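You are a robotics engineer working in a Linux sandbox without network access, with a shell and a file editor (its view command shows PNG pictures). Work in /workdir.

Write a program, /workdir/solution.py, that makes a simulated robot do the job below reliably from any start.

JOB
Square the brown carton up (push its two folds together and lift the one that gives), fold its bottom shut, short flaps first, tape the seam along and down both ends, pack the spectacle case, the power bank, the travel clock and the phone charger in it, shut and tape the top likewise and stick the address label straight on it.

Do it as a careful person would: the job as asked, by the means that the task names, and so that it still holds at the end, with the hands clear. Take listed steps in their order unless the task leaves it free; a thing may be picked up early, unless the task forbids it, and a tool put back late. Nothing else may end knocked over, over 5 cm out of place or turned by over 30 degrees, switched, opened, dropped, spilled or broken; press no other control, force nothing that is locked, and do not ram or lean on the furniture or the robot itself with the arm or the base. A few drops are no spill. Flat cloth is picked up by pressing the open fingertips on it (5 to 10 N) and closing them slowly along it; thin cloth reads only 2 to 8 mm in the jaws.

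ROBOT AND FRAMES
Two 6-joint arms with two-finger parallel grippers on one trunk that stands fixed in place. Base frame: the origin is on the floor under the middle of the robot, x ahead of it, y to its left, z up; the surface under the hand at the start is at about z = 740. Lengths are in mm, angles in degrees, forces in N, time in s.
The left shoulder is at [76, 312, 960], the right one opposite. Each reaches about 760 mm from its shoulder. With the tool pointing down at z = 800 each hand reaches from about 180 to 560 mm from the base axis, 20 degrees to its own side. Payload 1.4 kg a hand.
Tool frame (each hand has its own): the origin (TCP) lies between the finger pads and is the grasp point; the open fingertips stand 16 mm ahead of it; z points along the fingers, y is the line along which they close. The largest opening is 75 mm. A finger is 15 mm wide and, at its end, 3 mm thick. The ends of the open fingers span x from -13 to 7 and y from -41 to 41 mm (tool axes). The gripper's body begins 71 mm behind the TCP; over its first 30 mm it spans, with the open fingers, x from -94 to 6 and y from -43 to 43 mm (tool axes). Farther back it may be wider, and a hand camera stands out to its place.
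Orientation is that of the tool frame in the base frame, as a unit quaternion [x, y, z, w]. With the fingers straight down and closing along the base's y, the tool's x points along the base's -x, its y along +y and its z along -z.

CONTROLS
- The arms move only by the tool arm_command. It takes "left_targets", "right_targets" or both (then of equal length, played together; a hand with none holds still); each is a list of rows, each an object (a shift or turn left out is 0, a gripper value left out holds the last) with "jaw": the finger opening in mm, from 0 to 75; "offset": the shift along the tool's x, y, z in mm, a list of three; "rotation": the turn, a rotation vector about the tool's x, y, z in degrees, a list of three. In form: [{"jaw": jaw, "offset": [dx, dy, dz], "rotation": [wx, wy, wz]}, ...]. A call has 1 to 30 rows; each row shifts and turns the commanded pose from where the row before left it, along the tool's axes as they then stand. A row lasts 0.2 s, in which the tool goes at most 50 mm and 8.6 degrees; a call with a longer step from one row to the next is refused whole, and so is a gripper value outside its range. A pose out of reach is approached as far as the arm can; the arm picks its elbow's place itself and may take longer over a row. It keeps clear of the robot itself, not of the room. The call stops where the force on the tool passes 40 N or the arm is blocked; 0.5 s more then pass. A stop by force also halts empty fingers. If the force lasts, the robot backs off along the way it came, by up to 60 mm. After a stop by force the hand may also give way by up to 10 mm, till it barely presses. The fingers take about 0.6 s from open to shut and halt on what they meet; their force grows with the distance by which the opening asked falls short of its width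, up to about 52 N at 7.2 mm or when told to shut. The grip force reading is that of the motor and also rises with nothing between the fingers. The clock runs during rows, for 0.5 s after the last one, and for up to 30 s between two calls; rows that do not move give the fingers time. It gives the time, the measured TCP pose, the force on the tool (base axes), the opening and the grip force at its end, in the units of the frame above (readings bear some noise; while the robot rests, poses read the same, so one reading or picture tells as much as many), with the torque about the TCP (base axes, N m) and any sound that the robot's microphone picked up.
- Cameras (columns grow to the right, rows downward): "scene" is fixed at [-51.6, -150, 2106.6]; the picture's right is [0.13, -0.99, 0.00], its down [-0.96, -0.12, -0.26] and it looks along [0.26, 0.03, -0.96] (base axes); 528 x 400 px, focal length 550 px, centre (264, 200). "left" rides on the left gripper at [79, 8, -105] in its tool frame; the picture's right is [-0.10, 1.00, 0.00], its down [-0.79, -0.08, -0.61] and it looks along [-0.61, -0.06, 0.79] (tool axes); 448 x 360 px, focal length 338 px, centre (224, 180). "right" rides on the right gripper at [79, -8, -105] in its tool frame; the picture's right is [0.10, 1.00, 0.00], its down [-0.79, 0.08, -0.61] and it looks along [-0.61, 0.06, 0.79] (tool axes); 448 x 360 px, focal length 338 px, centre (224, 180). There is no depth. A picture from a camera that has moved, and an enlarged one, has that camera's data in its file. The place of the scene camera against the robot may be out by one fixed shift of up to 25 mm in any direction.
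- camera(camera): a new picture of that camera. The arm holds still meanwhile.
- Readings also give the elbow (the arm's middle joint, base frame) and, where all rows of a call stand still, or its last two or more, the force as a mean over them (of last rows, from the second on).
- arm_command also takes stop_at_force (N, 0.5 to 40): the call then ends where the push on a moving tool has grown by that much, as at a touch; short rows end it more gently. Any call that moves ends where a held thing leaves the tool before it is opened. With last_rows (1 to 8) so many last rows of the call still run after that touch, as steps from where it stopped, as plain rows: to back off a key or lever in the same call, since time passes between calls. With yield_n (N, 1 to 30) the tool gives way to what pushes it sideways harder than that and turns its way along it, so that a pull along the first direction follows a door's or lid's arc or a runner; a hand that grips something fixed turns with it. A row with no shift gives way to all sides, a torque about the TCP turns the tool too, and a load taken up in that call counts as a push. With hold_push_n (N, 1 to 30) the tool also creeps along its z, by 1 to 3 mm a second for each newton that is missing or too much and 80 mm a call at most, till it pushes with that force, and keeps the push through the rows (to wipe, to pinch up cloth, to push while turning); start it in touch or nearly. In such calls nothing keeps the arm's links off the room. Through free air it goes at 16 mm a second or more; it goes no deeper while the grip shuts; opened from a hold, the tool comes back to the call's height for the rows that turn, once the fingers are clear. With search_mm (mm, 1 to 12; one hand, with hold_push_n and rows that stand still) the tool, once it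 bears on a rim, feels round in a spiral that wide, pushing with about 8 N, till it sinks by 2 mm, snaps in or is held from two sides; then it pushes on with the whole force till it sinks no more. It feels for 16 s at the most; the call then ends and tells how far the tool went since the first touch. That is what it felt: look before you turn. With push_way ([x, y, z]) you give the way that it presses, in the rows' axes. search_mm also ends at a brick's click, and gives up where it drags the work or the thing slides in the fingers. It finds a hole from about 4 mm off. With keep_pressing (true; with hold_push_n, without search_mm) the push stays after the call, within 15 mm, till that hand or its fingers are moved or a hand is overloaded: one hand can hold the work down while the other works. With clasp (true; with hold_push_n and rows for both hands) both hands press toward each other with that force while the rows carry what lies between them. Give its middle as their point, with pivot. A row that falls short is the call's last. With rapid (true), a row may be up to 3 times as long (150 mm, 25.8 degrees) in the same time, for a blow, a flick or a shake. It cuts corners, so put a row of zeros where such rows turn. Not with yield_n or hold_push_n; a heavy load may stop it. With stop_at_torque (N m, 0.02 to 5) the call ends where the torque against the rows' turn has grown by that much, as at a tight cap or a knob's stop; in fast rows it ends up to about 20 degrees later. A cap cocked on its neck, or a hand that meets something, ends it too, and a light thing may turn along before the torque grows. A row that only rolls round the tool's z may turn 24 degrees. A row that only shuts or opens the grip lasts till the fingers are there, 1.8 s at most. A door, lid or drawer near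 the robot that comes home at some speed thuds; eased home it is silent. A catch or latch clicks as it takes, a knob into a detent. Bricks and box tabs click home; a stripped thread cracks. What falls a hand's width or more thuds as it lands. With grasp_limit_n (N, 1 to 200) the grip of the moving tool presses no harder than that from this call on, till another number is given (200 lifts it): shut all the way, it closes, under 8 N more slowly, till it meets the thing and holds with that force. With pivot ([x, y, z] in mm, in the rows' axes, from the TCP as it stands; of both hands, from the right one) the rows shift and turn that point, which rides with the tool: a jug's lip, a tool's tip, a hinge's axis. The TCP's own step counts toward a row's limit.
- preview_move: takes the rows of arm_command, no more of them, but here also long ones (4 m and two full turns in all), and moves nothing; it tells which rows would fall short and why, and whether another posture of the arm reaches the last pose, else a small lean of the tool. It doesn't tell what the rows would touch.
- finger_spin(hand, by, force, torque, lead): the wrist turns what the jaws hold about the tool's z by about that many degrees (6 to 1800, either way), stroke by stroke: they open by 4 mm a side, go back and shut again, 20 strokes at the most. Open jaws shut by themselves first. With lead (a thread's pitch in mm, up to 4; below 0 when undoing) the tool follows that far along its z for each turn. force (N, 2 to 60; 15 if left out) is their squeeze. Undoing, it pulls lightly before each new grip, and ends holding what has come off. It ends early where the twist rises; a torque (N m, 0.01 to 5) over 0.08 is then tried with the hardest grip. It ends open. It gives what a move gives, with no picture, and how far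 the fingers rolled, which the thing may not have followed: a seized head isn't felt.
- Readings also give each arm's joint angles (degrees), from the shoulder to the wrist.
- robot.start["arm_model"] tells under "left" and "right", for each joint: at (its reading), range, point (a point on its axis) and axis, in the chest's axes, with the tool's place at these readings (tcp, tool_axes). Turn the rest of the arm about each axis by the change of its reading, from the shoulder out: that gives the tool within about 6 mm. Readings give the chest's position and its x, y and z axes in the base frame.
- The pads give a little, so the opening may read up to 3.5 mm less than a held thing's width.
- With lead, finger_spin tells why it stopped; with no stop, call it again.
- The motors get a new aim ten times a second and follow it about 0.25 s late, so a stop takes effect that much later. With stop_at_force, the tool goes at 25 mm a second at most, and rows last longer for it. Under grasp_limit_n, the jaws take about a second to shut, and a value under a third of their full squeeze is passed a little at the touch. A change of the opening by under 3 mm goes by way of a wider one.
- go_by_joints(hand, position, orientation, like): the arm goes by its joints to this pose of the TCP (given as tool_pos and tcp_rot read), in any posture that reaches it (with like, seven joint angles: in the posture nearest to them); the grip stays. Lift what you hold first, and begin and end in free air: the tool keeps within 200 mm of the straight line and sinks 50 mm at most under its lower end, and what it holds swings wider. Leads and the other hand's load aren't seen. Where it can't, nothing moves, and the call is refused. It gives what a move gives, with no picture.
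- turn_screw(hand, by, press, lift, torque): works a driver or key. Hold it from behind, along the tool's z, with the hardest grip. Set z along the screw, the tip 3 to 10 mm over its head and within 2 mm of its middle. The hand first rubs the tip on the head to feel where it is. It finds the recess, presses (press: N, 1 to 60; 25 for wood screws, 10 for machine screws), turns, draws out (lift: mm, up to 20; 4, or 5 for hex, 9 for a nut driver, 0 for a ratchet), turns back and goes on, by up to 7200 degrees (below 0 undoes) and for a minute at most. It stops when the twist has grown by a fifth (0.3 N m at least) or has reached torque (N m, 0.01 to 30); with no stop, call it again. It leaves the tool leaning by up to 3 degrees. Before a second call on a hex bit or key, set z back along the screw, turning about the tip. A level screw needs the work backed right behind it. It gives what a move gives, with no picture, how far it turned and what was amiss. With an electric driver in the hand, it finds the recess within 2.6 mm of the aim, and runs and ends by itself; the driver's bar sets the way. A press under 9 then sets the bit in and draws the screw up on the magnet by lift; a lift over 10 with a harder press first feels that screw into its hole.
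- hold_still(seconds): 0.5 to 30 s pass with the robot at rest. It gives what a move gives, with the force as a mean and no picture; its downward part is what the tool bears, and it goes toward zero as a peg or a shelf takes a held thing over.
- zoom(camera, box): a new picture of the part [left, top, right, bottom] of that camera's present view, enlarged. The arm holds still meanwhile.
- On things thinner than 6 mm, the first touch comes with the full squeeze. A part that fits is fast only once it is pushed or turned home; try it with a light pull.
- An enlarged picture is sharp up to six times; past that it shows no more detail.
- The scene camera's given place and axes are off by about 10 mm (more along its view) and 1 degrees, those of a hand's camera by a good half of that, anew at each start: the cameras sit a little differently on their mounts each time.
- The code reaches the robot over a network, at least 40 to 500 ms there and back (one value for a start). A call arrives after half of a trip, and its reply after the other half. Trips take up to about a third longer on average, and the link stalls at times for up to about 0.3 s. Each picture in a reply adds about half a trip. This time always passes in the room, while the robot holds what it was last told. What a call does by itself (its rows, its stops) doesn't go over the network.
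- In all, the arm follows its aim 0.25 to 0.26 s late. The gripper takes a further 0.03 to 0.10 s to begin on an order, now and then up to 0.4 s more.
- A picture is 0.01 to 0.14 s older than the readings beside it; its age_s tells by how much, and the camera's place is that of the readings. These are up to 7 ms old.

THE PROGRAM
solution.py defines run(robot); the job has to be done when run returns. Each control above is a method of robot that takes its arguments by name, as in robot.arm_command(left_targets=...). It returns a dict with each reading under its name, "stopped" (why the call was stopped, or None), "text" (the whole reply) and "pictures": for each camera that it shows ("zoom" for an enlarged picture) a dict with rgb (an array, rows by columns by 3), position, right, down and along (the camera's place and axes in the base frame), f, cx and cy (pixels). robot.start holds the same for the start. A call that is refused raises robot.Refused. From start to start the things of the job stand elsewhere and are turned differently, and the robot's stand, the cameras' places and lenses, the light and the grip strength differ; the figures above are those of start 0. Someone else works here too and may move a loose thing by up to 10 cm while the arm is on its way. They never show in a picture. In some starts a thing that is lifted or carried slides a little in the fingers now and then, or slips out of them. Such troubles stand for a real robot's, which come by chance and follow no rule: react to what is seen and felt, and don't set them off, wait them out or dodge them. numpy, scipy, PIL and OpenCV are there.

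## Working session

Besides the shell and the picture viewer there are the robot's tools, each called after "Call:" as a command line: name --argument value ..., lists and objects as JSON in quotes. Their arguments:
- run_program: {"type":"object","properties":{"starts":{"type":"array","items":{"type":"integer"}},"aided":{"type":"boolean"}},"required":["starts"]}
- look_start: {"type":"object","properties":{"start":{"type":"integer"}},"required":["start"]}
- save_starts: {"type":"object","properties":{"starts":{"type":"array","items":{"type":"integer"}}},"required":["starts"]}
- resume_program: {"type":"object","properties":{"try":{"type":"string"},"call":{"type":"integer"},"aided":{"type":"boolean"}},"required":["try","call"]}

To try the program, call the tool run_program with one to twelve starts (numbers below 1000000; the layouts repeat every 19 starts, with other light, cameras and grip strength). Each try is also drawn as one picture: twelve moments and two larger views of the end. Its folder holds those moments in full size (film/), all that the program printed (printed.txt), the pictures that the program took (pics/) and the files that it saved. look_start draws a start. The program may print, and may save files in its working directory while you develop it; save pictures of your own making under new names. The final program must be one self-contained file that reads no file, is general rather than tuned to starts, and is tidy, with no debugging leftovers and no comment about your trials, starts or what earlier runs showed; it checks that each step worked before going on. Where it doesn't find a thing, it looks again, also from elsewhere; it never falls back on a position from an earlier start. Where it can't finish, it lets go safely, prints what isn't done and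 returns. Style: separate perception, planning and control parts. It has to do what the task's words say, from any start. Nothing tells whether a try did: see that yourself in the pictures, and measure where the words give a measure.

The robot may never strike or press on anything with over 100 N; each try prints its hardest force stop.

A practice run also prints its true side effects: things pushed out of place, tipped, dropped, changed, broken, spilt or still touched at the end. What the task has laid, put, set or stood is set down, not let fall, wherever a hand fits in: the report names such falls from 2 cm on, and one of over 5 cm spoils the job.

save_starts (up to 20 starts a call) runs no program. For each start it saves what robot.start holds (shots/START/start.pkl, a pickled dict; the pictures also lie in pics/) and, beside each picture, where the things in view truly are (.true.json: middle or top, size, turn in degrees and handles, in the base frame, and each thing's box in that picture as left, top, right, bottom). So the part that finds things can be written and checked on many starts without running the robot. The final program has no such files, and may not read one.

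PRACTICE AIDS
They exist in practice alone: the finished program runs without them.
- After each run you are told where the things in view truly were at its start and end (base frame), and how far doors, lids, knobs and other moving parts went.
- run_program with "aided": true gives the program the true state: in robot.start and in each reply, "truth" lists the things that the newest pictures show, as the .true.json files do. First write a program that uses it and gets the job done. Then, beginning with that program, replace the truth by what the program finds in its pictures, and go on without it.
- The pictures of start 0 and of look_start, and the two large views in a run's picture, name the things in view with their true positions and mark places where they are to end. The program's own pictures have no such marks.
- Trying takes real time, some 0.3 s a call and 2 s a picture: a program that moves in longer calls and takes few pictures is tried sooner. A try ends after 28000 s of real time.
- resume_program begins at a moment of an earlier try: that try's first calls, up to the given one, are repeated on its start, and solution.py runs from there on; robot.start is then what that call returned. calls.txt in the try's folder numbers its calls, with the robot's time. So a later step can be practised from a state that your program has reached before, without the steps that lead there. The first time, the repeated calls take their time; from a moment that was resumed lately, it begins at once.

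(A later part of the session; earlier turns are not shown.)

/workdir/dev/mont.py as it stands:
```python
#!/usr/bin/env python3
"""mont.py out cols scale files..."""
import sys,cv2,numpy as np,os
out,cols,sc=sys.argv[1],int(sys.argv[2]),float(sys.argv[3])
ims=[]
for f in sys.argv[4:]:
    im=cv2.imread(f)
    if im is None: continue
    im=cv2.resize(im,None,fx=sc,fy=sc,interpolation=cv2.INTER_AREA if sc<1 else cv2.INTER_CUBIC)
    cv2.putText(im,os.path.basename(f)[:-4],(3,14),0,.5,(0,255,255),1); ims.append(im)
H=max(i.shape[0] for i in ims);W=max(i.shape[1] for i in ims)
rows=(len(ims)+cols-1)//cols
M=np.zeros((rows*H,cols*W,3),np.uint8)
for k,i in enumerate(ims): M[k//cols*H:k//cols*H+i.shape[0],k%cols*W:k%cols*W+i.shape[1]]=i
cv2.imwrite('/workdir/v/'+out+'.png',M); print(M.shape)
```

View /workdir/v/a.png

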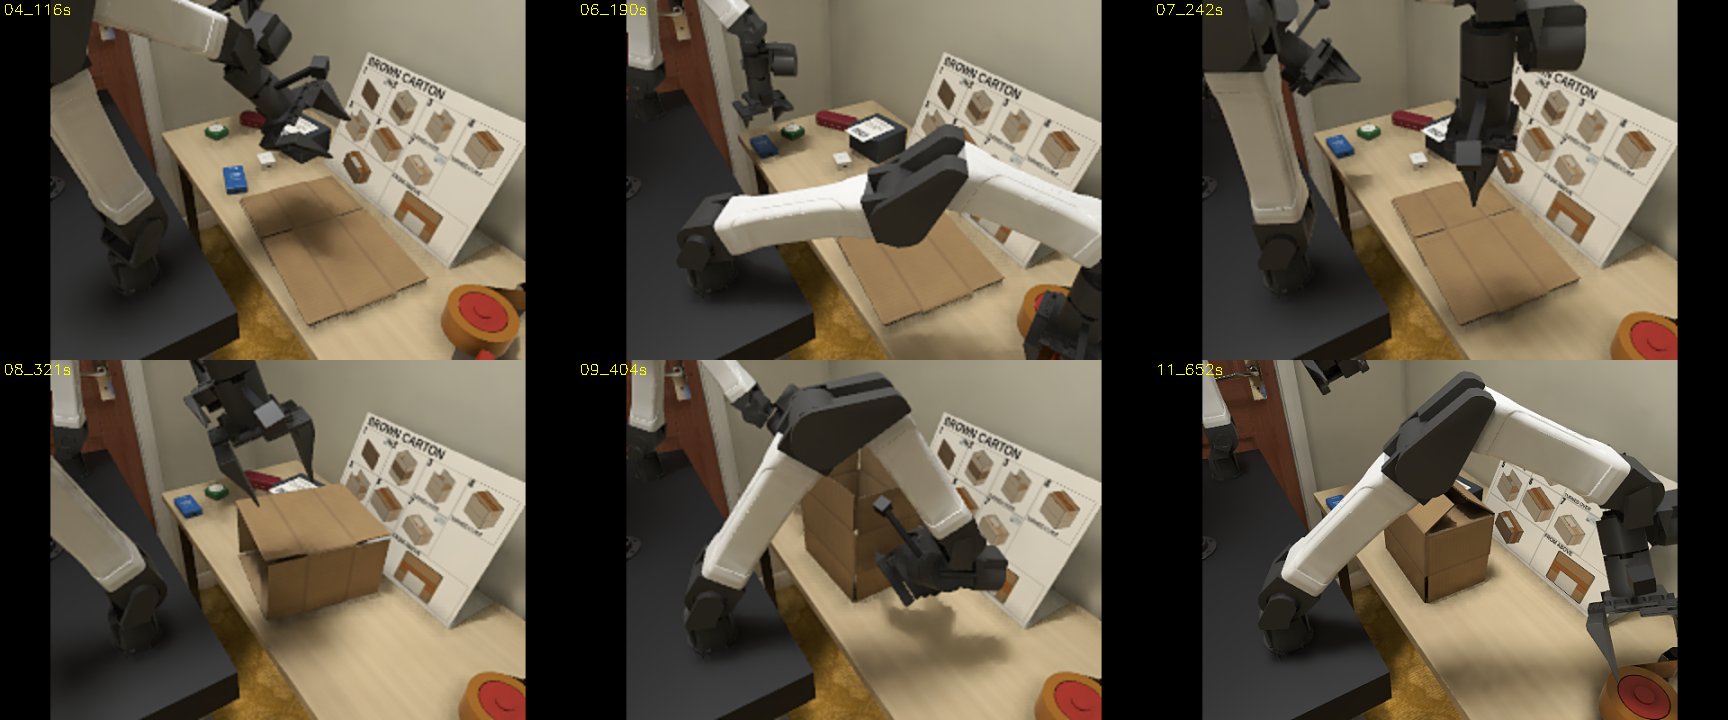

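```bash
cd /workdir && P=runs/105_start17/pics; python3 dev/mont.py a 4 0.9 $P/073_right.png $P/077_right.png $P/082_right.png $P/087_right.png $P/122_right.png $P/263_right.png $P/299_right.png $P/329_right.png
```

```text
(648, 1612, 3)
```

View /workdir/v/a.png

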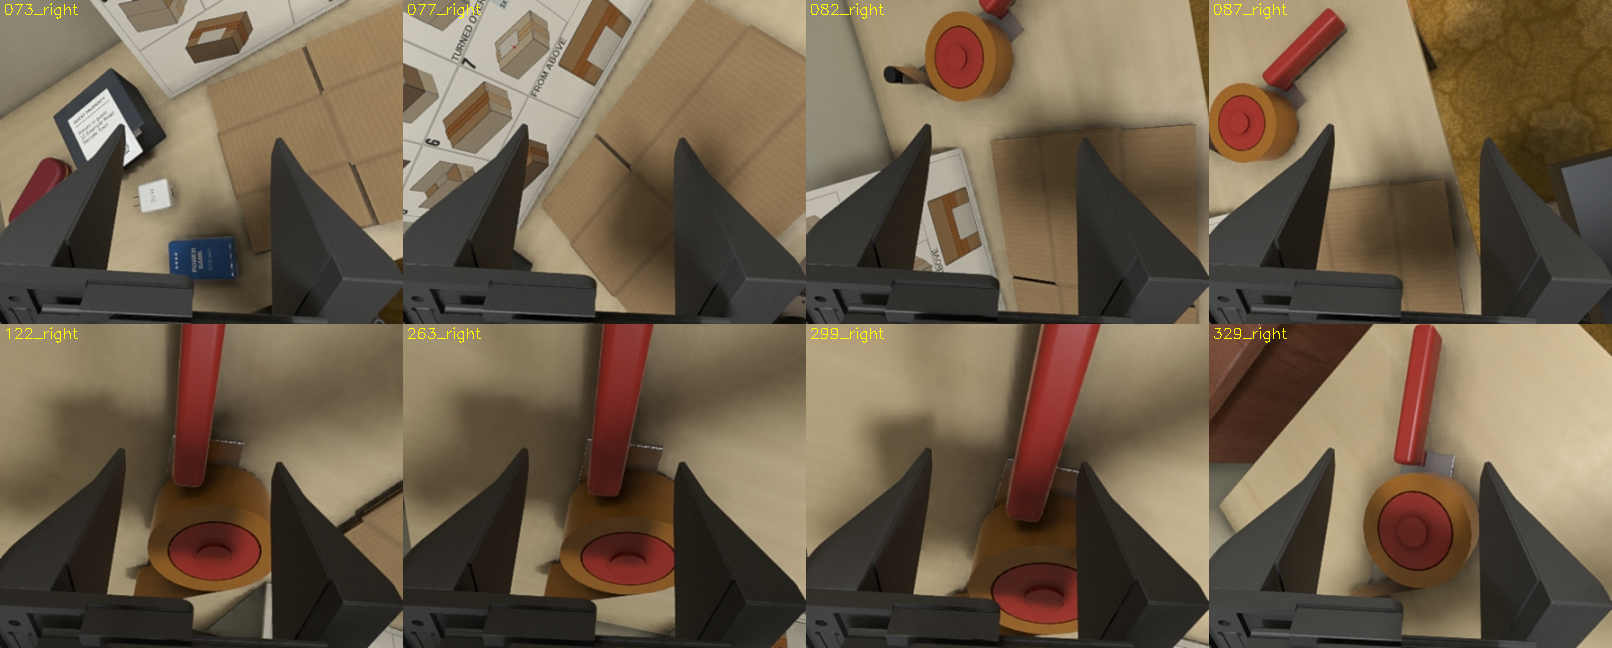

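```bash
cd /workdir && dev/g 105 18 'taping|SETBACK|end |!!' 330 | tail -14; sed -n '/^DECK/,/^class Aim/p' src/20_robot.py | head -50; grep -h "shift plan" runs/10[0-5]_start*/log.txt | cut -c1-70 | awk '{print}' | sort | uniq | tr '\n' ';' | cut -c1-3000
```

```text
# 273 taping {tilt=3.1 last_lean=83.8 drift=4.5 x=-56.0 y=7.2 yaw=-70.3 pitch=-29.3 roll=28.3} 0.2 
# 303 end [-3.5 1.4 2.3] ['rip']
306 arm l[342,-102,974] w0 bbf:90 carton 319,-126,866 y-89 t90 fbf:91 lw:90 !! left hand out of reach, approached as far as the arm can: row 1 (row 1: the arm would meet the other arm; short by 36.0 mm and 2.0 degrees)
# 306 SETBACK an arm fell short of its way | <lambda>:2568 tape:2364 lay_strip:2395 stand_aside:1777
310 arm r[408,204,926] w22 bbf:90 carton 319,-126,866 y-89 t90 fbf:91 lw:90 !! right hand out of reach, approached as far as the arm can: row 4 (row 4: the arm would meet the other arm; short by 7.0 mm and 0.0 degrees) | the right forearm leant on something, up to 12 N
311 arm r[408,204,926] w22 bbf:90 carton 319,-126,866 y-89 t90 fbf:91 lw:90 !! right hand out of reach, approached as far as the arm can: row 1 (row 1: the arm would meet the other arm; short by 8.0 mm and 0.0 degrees) | the right forearm leant on something, up to 5 N
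312 arm r[408,204,926] w22 bbf:90 carton 319,-126,866 y-89 t90 fbf:91 lw:90 !! right hand out of reach, approached as far as the arm can: row 1 (row 1: the arm would meet the other arm; short by 7.0 mm and 0.0 degrees) | the right forearm leant on something, up to 5 N
# 312 SETBACK an arm fell short of its way | recover:1985 withdraw:1976 move:1699 play:1685
313 arm r[408,204,927] w22 bbf:90 carton 319,-126,866 y-89 t90 fbf:91 lw:90 !! the right forearm leant on something, up to 5 N
314 arm l[349,-154,1005] w0 r[410,199,921] w22 bbf:90 carton 319,-126,866 y-89 t90 fbf:91 lw:90 !! left hand out of reach, approached as far as the arm can: row 1 (row 1: the arm would meet the other arm; short by 24.0 mm and 2.0 degrees) | the right forearm leant on something, up to 6 N
# 314 SETBACK an arm fell short of its way | recover:1985 withdraw:1973 move:1699 play:1685
DECK_FRONT = 160.0                      # of the plate on which the arms stand
DECK = Box(shift(DECK_FRONT - 200, 0, 819), vec(200, 455, 36))
ROBOT_BODY = [DECK, Box(shift(0, 0, 1130), vec(48, 48, 280)), Box(shift(10, 0, 1450), vec(100, 150, 110)),
              *[Box(shift(60, y, 905), vec(55, 55, 55)) for y in (300, -300)]]


def link_frames(side, joints):
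    """The frames of the six joints and of the tool; side is 1 for the left arm and -1 for the right."""
    q = np.moveaxis(np.asarray(joints, float), -1, 0)
    frames = [shift(60, 300 * side, 960) @ rz(-side * q[0])]
    for step in (shift(20) @ ry(q[1]), shift(z=UPPER_ARM) @ ry(q[2] - 90),
                 shift(FOREARM, 0, FOREARM_RISE) @ ry(q[3]), shift(WRIST_LINK) @ rz(side * (q[4] - 90)),
                 rx(-side * q[5]), FLANGE):
        frames.append(frames[-1] @ step)
    return frames


def joints_for(side, tool):
    """Inverse kinematics. A pose beyond reach comes out with the elbow past its range."""
    hand = shift(-60, -300 * side, -960) @ tool @ inv(FLANGE)
    azimuth = atan2(hand[..., 1, 3], hand[..., 0, 3])
    hand = rz(-azimuth) @ hand
    swing = np.degrees(np.arcsin(np.clip(hand[..., 1, 0], -1, 1)))
    pitch = wrap(atan2(-hand[..., 2, 0], hand[..., 0, 0]) - 60) + 60
    rolled = rz(-swing) @ ry(-pitch) @ hand
    out = hand[..., 0, 3] - 20 - WRIST_LINK * cos(pitch)
    up = hand[..., 2, 3] + WRIST_LINK * sin(pitch)
    lower = np.hypot(FOREARM, FOREARM_RISE)
    stretch = (out ** 2 + up ** 2 - UPPER_ARM ** 2 - lower ** 2) / (2 * UPPER_ARM * lower)
    bend = np.degrees(np.arccos(np.clip(stretch, -1, 1))) - 60 * np.maximum(stretch - 1, 0)
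    shoulder = atan2(out, up) - atan2(lower * sin(bend), UPPER_ARM + lower * cos(bend))
    elbow = bend + atan2(FOREARM_RISE, FOREARM)
    return np.stack([-side * azimuth, shoulder, elbow, pitch - shoulder - elbow + 90, 90 + side * swing,
                     -side * atan2(rolled[..., 2, 1], rolled[..., 1, 1])], axis=-1)


def reads_well(joints):
    """Whether postures keep away from those in which two joints act alike; there the readings go astray."""
    wrist = link_frames(1, joints)[4][..., :2, 3]
    return (norm(wrist - (60, 300), axis=-1) * sin(joints[..., 4]) > 110) & (np.abs(joints[..., 4] - 90) < 65)


def joint_axes(side, frames):
    return np.stack([sign * frame[..., :3, column] for frame, column, sign
                     in zip(frames, (2, 1, 1, 1, 2, 0), (-side, 1, 1, 1, side, -side))], axis=-2)


def levers(side, frames, point):
    """The torque on each joint for a unit force at a point along each base axis (6 x 3, in m)."""
    arms = [point - frame[..., :3, 3] for frame in frames[:6]]
# 103 shift plan power bank [0.9 5.8];# 110 shift plan phone charger [10.8 10.8  2.6  2.4];# 111 shift plan phone charger [11.5 11.5  3.4  2.7];# 112 shift plan phone charger [11.4 11.4  3.1  2.6];# 113 shift plan phone charger [2.  1.9];# 116 shift plan travel clock [1.3 1.1 1.6 1.6];# 118 shift plan travel clock [1.1 1.1 1.4 1.4];# 126 shift plan travel clock [2.3 2.3 3.4 3.3];# 126 shift plan travel clock [2.6 2.3 3.1 3.2];# 130 shift plan travel clock [2.6 2.3 3.1 3.1];# 136 shift plan travel clock [0.7 0.7 0.7 0.7];# 293 shift plan spectacle case [ 3.9  4.3 62.9 80.1];# 298 shift plan spectacle case [ 0.4  0.2 43.8 46.2];# 298 shift plan spectacle case [1.2 2.2];# 301 shift plan spectacle case [0.3 0.3 0.3 0.4];# 305 shift plan spectacle case [0.5 0.4];# 307 shift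 plan spectacle case [0.2 0.3 6.6 8.4];# 312 shift plan spectacle case [1.1 0.3 1.7 0.3];# 316 shift plan spectacle case [0.3 0.2 4.4 4.4];# 332 shift plan spectacle case [79.6  9. ];# 333 shift plan spectacle case [1.  2.4];# 342 shift plan power bank [0.4 0.4];# 343 shift plan power bank [0.  0.3];# 343 shift plan power bank [67.6 67.6];# 347 shift plan power bank [  3.9   3.8 303.6 303.7];# 347 shift plan power bank [0.3 0. ];# 348 shift plan power bank [0.5 0.4 0.4 0.4];# 349 shift plan power bank [67.7 67.7];# 357 shift plan spectacle case [0.3 0.3];# 357 shift plan spectacle case [0.9 0.8 4.  4. ];# 359 shift plan spectacle case [0.2 0.3 1.6 1.7];# 360 shift plan power bank [  4.4   4.3 264.3 264.3];# 363 shift plan power bank [0.  0.5];# 372 shift plan power bank [3.5 6.  3.5 5.7];# 384 shift plan travel clock [4.8 0.9 5.7 0.3];# 385 shift plan travel clock [1.1 0.  1.9 1. ];# 389 shift plan travel clock [5.3 0.2 1.3 0.3 5.3 0.2];# 390 shift plan travel clock [1.3 0.3 1.3 0.  1.3 0. ];# 390 shift plan travel clock [4.1 3.6 4.  0. ];# 392 shift plan travel clock [1.4 0.  1.2 0. ];# 399 shift plan travel clock [ 5.2  4.8 16.  15.6 22.6 22.4];# 404 shift plan power bank [0.2 0.1];# 404 shift plan travel clock [2.5 0.5 1.3 0.3];# 405 shift plan power bank [0.1 5.5 0.3 1.5];# 407 shift plan power bank [0.9 0.9];# 408 shift plan travel clock [0.6 2.7 0.2 1.5];# 414 shift plan power bank [1.5 0. ];# 417 shift plan travel clock [4.2 3.1 4.2 3. ];# 428 shift plan travel clock [10.8  9.6  3.7  0.9 34.2 38.7];# 430 shift plan phone charger [0.3 0.3 4.2 4.3];# 431 shift plan phone charger [0.3 0.5];# 431 shift plan phone charger [1.  1.1 0.2 0.3];# 441 shift plan phone charger [0.2 0.2];# 444 shift plan phone charger [0.3 0.  0.2 0. ];# 444 shift plan phone charger [0.7 0.7];#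 448 shift plan travel clock [1.8 0.  5.2 0.  1.8 0. ];# 449 shift plan travel clock [1.4 0.  1.4 0. ];# 451 shift plan phone charger [2.  2.2];# 459 shift plan phone charger [0.3 0.1 0.2 0. ];# 459 shift plan travel clock [1.5 0.  1.5 0. ];# 471 shift plan spectacle case [1.2 1.6 1.2 1.6];# 476 shift plan phone charger [0.2 0.  0.2 0. ];# 492 shift plan phone charger [0.3 0.4];# 492 shift plan phone charger [6.6 6.
```

```bash
cd /workdir && dev/seg 105 17 220 286 150 | grep -v "^2[0-9]* cam" | sed 's/bbf:53 carton 333,-136,866 y-93 t90 fbf:53 lw:92//' | cut -c1-170
```

```text
220 hol  bbf:53 bw:88 c333,-136,866 y-93 t90 fbf:53 lbf:94 lw:92 rbf:95 rw:92 
# 220 DONE 7 clock 540.0 real 354.6 cpu 64.2
# 220 STEP 8 taping the bottom
# 220 gun shift {tilt=-4.7 roll=-0.0 last_roll=-0.3 x=0.4 y=18.5 turned=7.7} 0.4  pen0.0
221 arm r[404,-727,841] w75 bbf:53 bw:88 c333,-136,866 y-93 t90 fbf:53 lbf:94 lw:92 rbf:95 rw:92? 
222 arm r[402,-725,834] w75 bbf:53 bw:88 c333,-136,866 y-93 t90 fbf:53 lbf:94 lw:92 rbf:95 rw:92? 
# 223 spot tape gun 1.0 449,-661/13 err -16.7,-1.2/-1.4
224 arm r[384,-716,813] w56 bbf:53 bw:88 c333,-136,866 y-93 t90 fbf:53 lbf:94 lw:92 rbf:95 rw:92? 
225 arm r[397,-728,830] w56 bbf:53 bw:88 c333,-136,866 y-93 t90 fbf:53 lbf:94 lw:92 rbf:95 rw:92? 
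226 arm r[380,-712,810] w56 bbf:53 bw:88 c333,-136,866 y-93 t90 fbf:53 lbf:94 lw:92 rbf:95 rw:92? 
227 arm r[394,-720,823] w56 bbf:53 bw:88 c333,-136,866 y-93 t90 fbf:53 lbf:94 lw:92 rbf:95 rw:92? 
228 arm r[393,-716,782] w56 bbf:53 bw:88 c333,-136,866 y-93 t90 fbf:53 lbf:94 lw:92 rbf:95 rw:92? 
229 arm r[385,-715,774] w56 bbf:53 bw:88 c333,-136,866 y-93 t90 fbf:53 lbf:94 lw:92 rbf:95 rw:92? 
230 arm r[386,-719,774] w56 bbf:53 bw:88 c333,-136,866 y-93 t90 fbf:53 lbf:94 lw:92 rbf:95 rw:92? 
231 arm r[392,-720,786] w56 bbf:53 bw:88 c333,-136,866 y-93 t90 fbf:53 lbf:94 lw:92 rbf:95 rw:92? 
# 231 grasp [ 1.5 -2.5  5.9]
# 232 spot tape gun 0.9 449,-662/13 err -16.6,-1.9/-1.5
233 arm r[392,-720,787] w22 bbf:53 bw:88 c333,-136,866 y-93 t90 fbf:53 lbf:94 lw:92 rbf:95 rw:92? 
234 arm r[391,-716,859] w22 bbf:53 bw:88 c333,-136,866 y-93 t90 fbf:53 lbf:94 lw:92 rbf:95 rw:92? 
235 arm r[416,-713,857] w22 bbf:53 bw:88 c333,-136,866 y-93 t90 fbf:53 lbf:94 lw:92 rbf:95 rw:92? 
236 arm r[405,-697,772] w22 bbf:53 bw:88 c333,-136,866 y-93 t90 fbf:53 lbf:94 lw:92 rbf:95 rw:92? 
237 arm r[414,-709,796] w22 bbf:53 bw:88 c333,-136,866 y-93 t90 fbf:53 lbf:94 lw:92 rbf:95 rw:92? 
238 arm r[419,-711,788] w22 bbf:53 bw:88 c333,-136,866 y-93 t90 fbf:53 lbf:94 lw:92 rbf:95 rw:92? 
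# 238 set down [ 7.6 -1.5 11.5] 22.4
239 arm r[417,-710,789] w23 bbf:53 bw:88 c333,-136,866 y-93 t90 fbf:53 lbf:94 lw:92 rbf:95 rw:92? !! stopped in row 2 (right hand): the held thing lef
# 239 lead r 9/2 [ 0 -1  0 -1 -1  0]
# 239 SETBACK stopped in row 2 (right hand): the held thing left the tool; the commanded pose is now the measured one | <lambda>:2568 tape:2356 ready_
240 arm l[314,59,1143] w75 r[415,-710,787] w22 bbf:53 bw:88 c333,-136,866 y-93 t90 fbf:53 lbf:94 lw:92 rbf:95 rw:92? !! stopped in row 1 (right hand):
# 240 lead l 1/0 [0 0 0 0 0 0] lead r 2/1 [ 0 -1  1 -1  0  0]
# 240 SETBACK stopped in row 1 (right hand): the held thing left the tool; the commanded pose is now the measured one | recover:1985 withdraw:1973 mov
241 arm l[314,59,1143] w75 r[416,-710,788] w22 bbf:53 bw:88 c333,-136,866 y-93 t90 fbf:53 lbf:94 lw:92 rbf:95 rw:92? 
242 arm r[422,-716,865] w23 bbf:53 bw:88 c333,-136,866 y-93 t90 fbf:53 lbf:94 lw:92 rbf:95 rw:92? 
243 go_ l[314,59,1143] w75 bbf:53 bw:88 c333,-136,866 y-93 t90 fbf:53 lbf:94 lw:92 rbf:95 rw:92? 
244 go_ r[412,-707,846] w23 bbf:53 bw:88 c333,-136,866 y-93 t90 fbf:53 lbf:94 lw:92 rbf:95 rw:92? 
245 arm l[325,94,1132] w75 r[279,-305,1159] w75 bbf:53 bw:88 c333,-136,866 y-93 t90 fbf:53 lbf:94 lw:92 rbf:95 rw:92 
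246 arm l[324,94,1131] w75 r[280,-305,1158] w75 bbf:53 bw:88 c333,-136,866 y-93 t90 fbf:53 lbf:94 lw:92 rbf:95 rw:92 
# 248 carton 0.91 404,-136/-3.1 c91.7 f[55 51 88 88] err [-5.3  1.5  0. ] | bbf:53 bw:88 c333,-136,866 y-93 t90 fbf:53 lbf:94 lw:92 rbf:95 rw:92
# 248 gun shift {tilt=-0.2 roll=-0.4 last_roll=-0.0 x=1.1 y=18.5 turned=8.0} 0.3  pen0.0
249 arm r[396,-730,836] w75 bbf:53 bw:88 c333,-136,866 y-93 t90 fbf:53 lbf:94 lw:92 rbf:95 rw:92? 
250 arm r[393,-727,822] w75 bbf:53 bw:88 c333,-136,866 y-93 t90 fbf:53 lbf:94 lw:92 rbf:95 rw:92? 
# 251 spot tape gun 0.9 453,-652/6 err -15.0,-3.3/-2.0
252 arm r[388,-630,988] w75 bbf:53 bw:88 c333,-136,866 y-93 t90 fbf:53 lbf:94 lw:92 rbf:95 rw:92 
253 arm r[382,-625,989] w75 bbf:53 bw:88 c333,-136,866 y-93 t90 fbf:53 lbf:94 lw:92 rbf:95 rw:92 
# 254 spot tape gun 0.9 458,-646/10 err -10.2,2.5/2.0
# 254 gun shift {tilt=2.8 roll=-0.2 last_roll=-1.5 x=-5.5 y=27.3 turned=21.7} 0.4  pen0.0
255 arm r[408,-716,844] w75 bbf:53 bw:88 c333,-136,866 y-93 t90 fbf:53 lbf:94 lw:92 rbf:95 rw:92? 
256 arm r[407,-715,824] w75 bbf:53 bw:88 c333,-136,866 y-93 t90 fbf:53 lbf:94 lw:92 rbf:95 rw:92? 
# 257 spot tape gun 0.7 439,-645/6 err -28.5,4.1/-1.8
258 arm r[378,-640,957] w75 bbf:53 bw:88 c333,-136,866 y-93 t90 fbf:53 lbf:94 lw:92 rbf:95 rw:92 
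259 arm r[380,-641,957] w75 bbf:53 bw:88 c333,-136,866 y-93 t90 fbf:53 lbf:94 lw:92 rbf:95 rw:92 
# 260 spot tape gun 0.9 459,-646/7 err -9.2,3.0/-1.4
# 260 gun shift {tilt=2.8 roll=-1.3 last_roll=-0.9 x=-14.9 y=10.6 turned=16.0} 0.3  pen0.0
261 arm r[411,-714,839] w75 bbf:53 bw:88 c333,-136,866 y-93 t90 fbf:53 lbf:94 lw:92 rbf:95 rw:92? 
262 arm r[411,-716,813] w56 bbf:53 bw:88 c333,-136,866 y-93 t90 fbf:53 lbf:94 lw:92 rbf:95 rw:92? 
263 arm r[407,-708,815] w56 bbf:53 bw:88 c333,-136,866 y-93 t90 fbf:53 lbf:94 lw:92 rbf:95 rw:92? 
264 arm r[410,-711,816] w56 bbf:53 bw:88 c333,-136,866 y-93 t90 fbf:53 lbf:94 lw:92 rbf:95 rw:92? 
265 arm r[411,-714,814] w56 bbf:53 bw:88 c333,-136,866 y-93 t90 fbf:53 lbf:94 lw:92 rbf:95 rw:92? 
266 arm r[410,-715,810] w56 bbf:53 bw:88 c333,-136,866 y-93 t90 fbf:53 lbf:94 lw:92 rbf:95 rw:92? 
267 arm r[420,-730,818] w56 bbf:53 bw:88 c333,-136,866 y-93 t90 fbf:53 lbf:94 lw:92 rbf:95 rw:92? 
268 arm r[421,-730,818] w56 bbf:53 bw:88 c333,-136,866 y-93 t90 fbf:53 lbf:94 lw:92 rbf:95 rw:92? 
269 arm r[408,-716,846] w56 bbf:53 bw:88 c333,-136,866 y-93 t90 fbf:53 lbf:94 lw:92 rbf:95 rw:92? 
270 arm r[416,-638,935] w75 bbf:53 bw:88 c333,-136,866 y-93 t90 fbf:53 lbf:94 lw:92 rbf:95 rw:92 
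271 arm r[416,-637,935] w75 bbf:53 bw:88 c333,-136,866 y-93 t90 fbf:53 lbf:94 lw:92 rbf:95 rw:92 
# 272 spot tape gun 0.9 466,-655/15 err -9.1,3.4/-1.8
# 272 gun shift {tilt=-4.2 roll=-2.4 last_roll=0.3 x=-5.2 y=19.8 turned=10.3} 0.4  pen0.0
273 arm r[421,-729,845] w75 bbf:53 bw:88 c333,-136,866 y-93 t90 fbf:53 lbf:94 lw:92 rbf:95 rw:92? 
274 arm r[420,-729,844] w75 bbf:53 bw:88 c333,-136,866 y-93 t90 fbf:53 lbf:94 lw:92 rbf:95 rw:92? 
# 275 spot tape gun 1.0 457,-659/17 err -18.0,-0.8/-0.5
276 arm r[415,-736,817] w56 bbf:53 bw:88 c333,-136,866 y-93 t90 fbf:53 lbf:94 lw:92 rbf:95 rw:92? 
277 arm r[411,-730,818] w56 bbf:53 bw:88 c333,-136,866 y-93 t90 fbf:53 lbf:94 lw:92 rbf:95 rw:92? 
278 arm r[412,-736,821] w56 bbf:53 bw:88 c333,-136,866 y-93 t90 fbf:53 lbf:94 lw:92 rbf:95 rw:92? 
279 arm r[414,-736,821] w56 bbf:53 bw:88 c333,-136,866 y-93 t90 fbf:53 lbf:94 lw:92 rbf:95 rw:92? 
280 arm r[410,-739,810] w56 bbf:53 bw:88 c333,-136,866 y-93 t90 fbf:53 lbf:94 lw:92 rbf:95 rw:92? 
281 arm r[427,-759,825] w56 bbf:53 bw:88 c333,-136,866 y-93 t90 fbf:53 lbf:94 lw:92 rbf:95 rw:92? 
282 arm r[427,-759,824] w56 bbf:53 bw:88 c333,-136,866 y-93 t90 fbf:53 lbf:94 lw:92 rbf:95 rw:92? 
283 arm r[418,-749,870] w56 bbf:53 bw:88 c333,-136,866 y-93 t90 fbf:53 lbf:94 lw:92 rbf:95 rw:92? 
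284 arm r[420,-642,941] w75 bbf:53 bw:88 c333,-136,866 y-93 t90 fbf:53 lbf:94 lw:92 rbf:95 rw:92 
285 arm r[419,-641,938] w75 bbf:53 bw:88 c333,-136,866 y-93 t90 fbf:53 lbf:94 lw:92 rbf:95 rw:92 
# 286 spot tape gun 0.8 461,-653/38 err -9.0,1.8/-1.8
# 286 SETBACK the tape gun could not be gripped | <lambda>:2568 tape:2356 ready_gun:2277 shift_gun:2256
# 286 Traceback (most recent call last):
```

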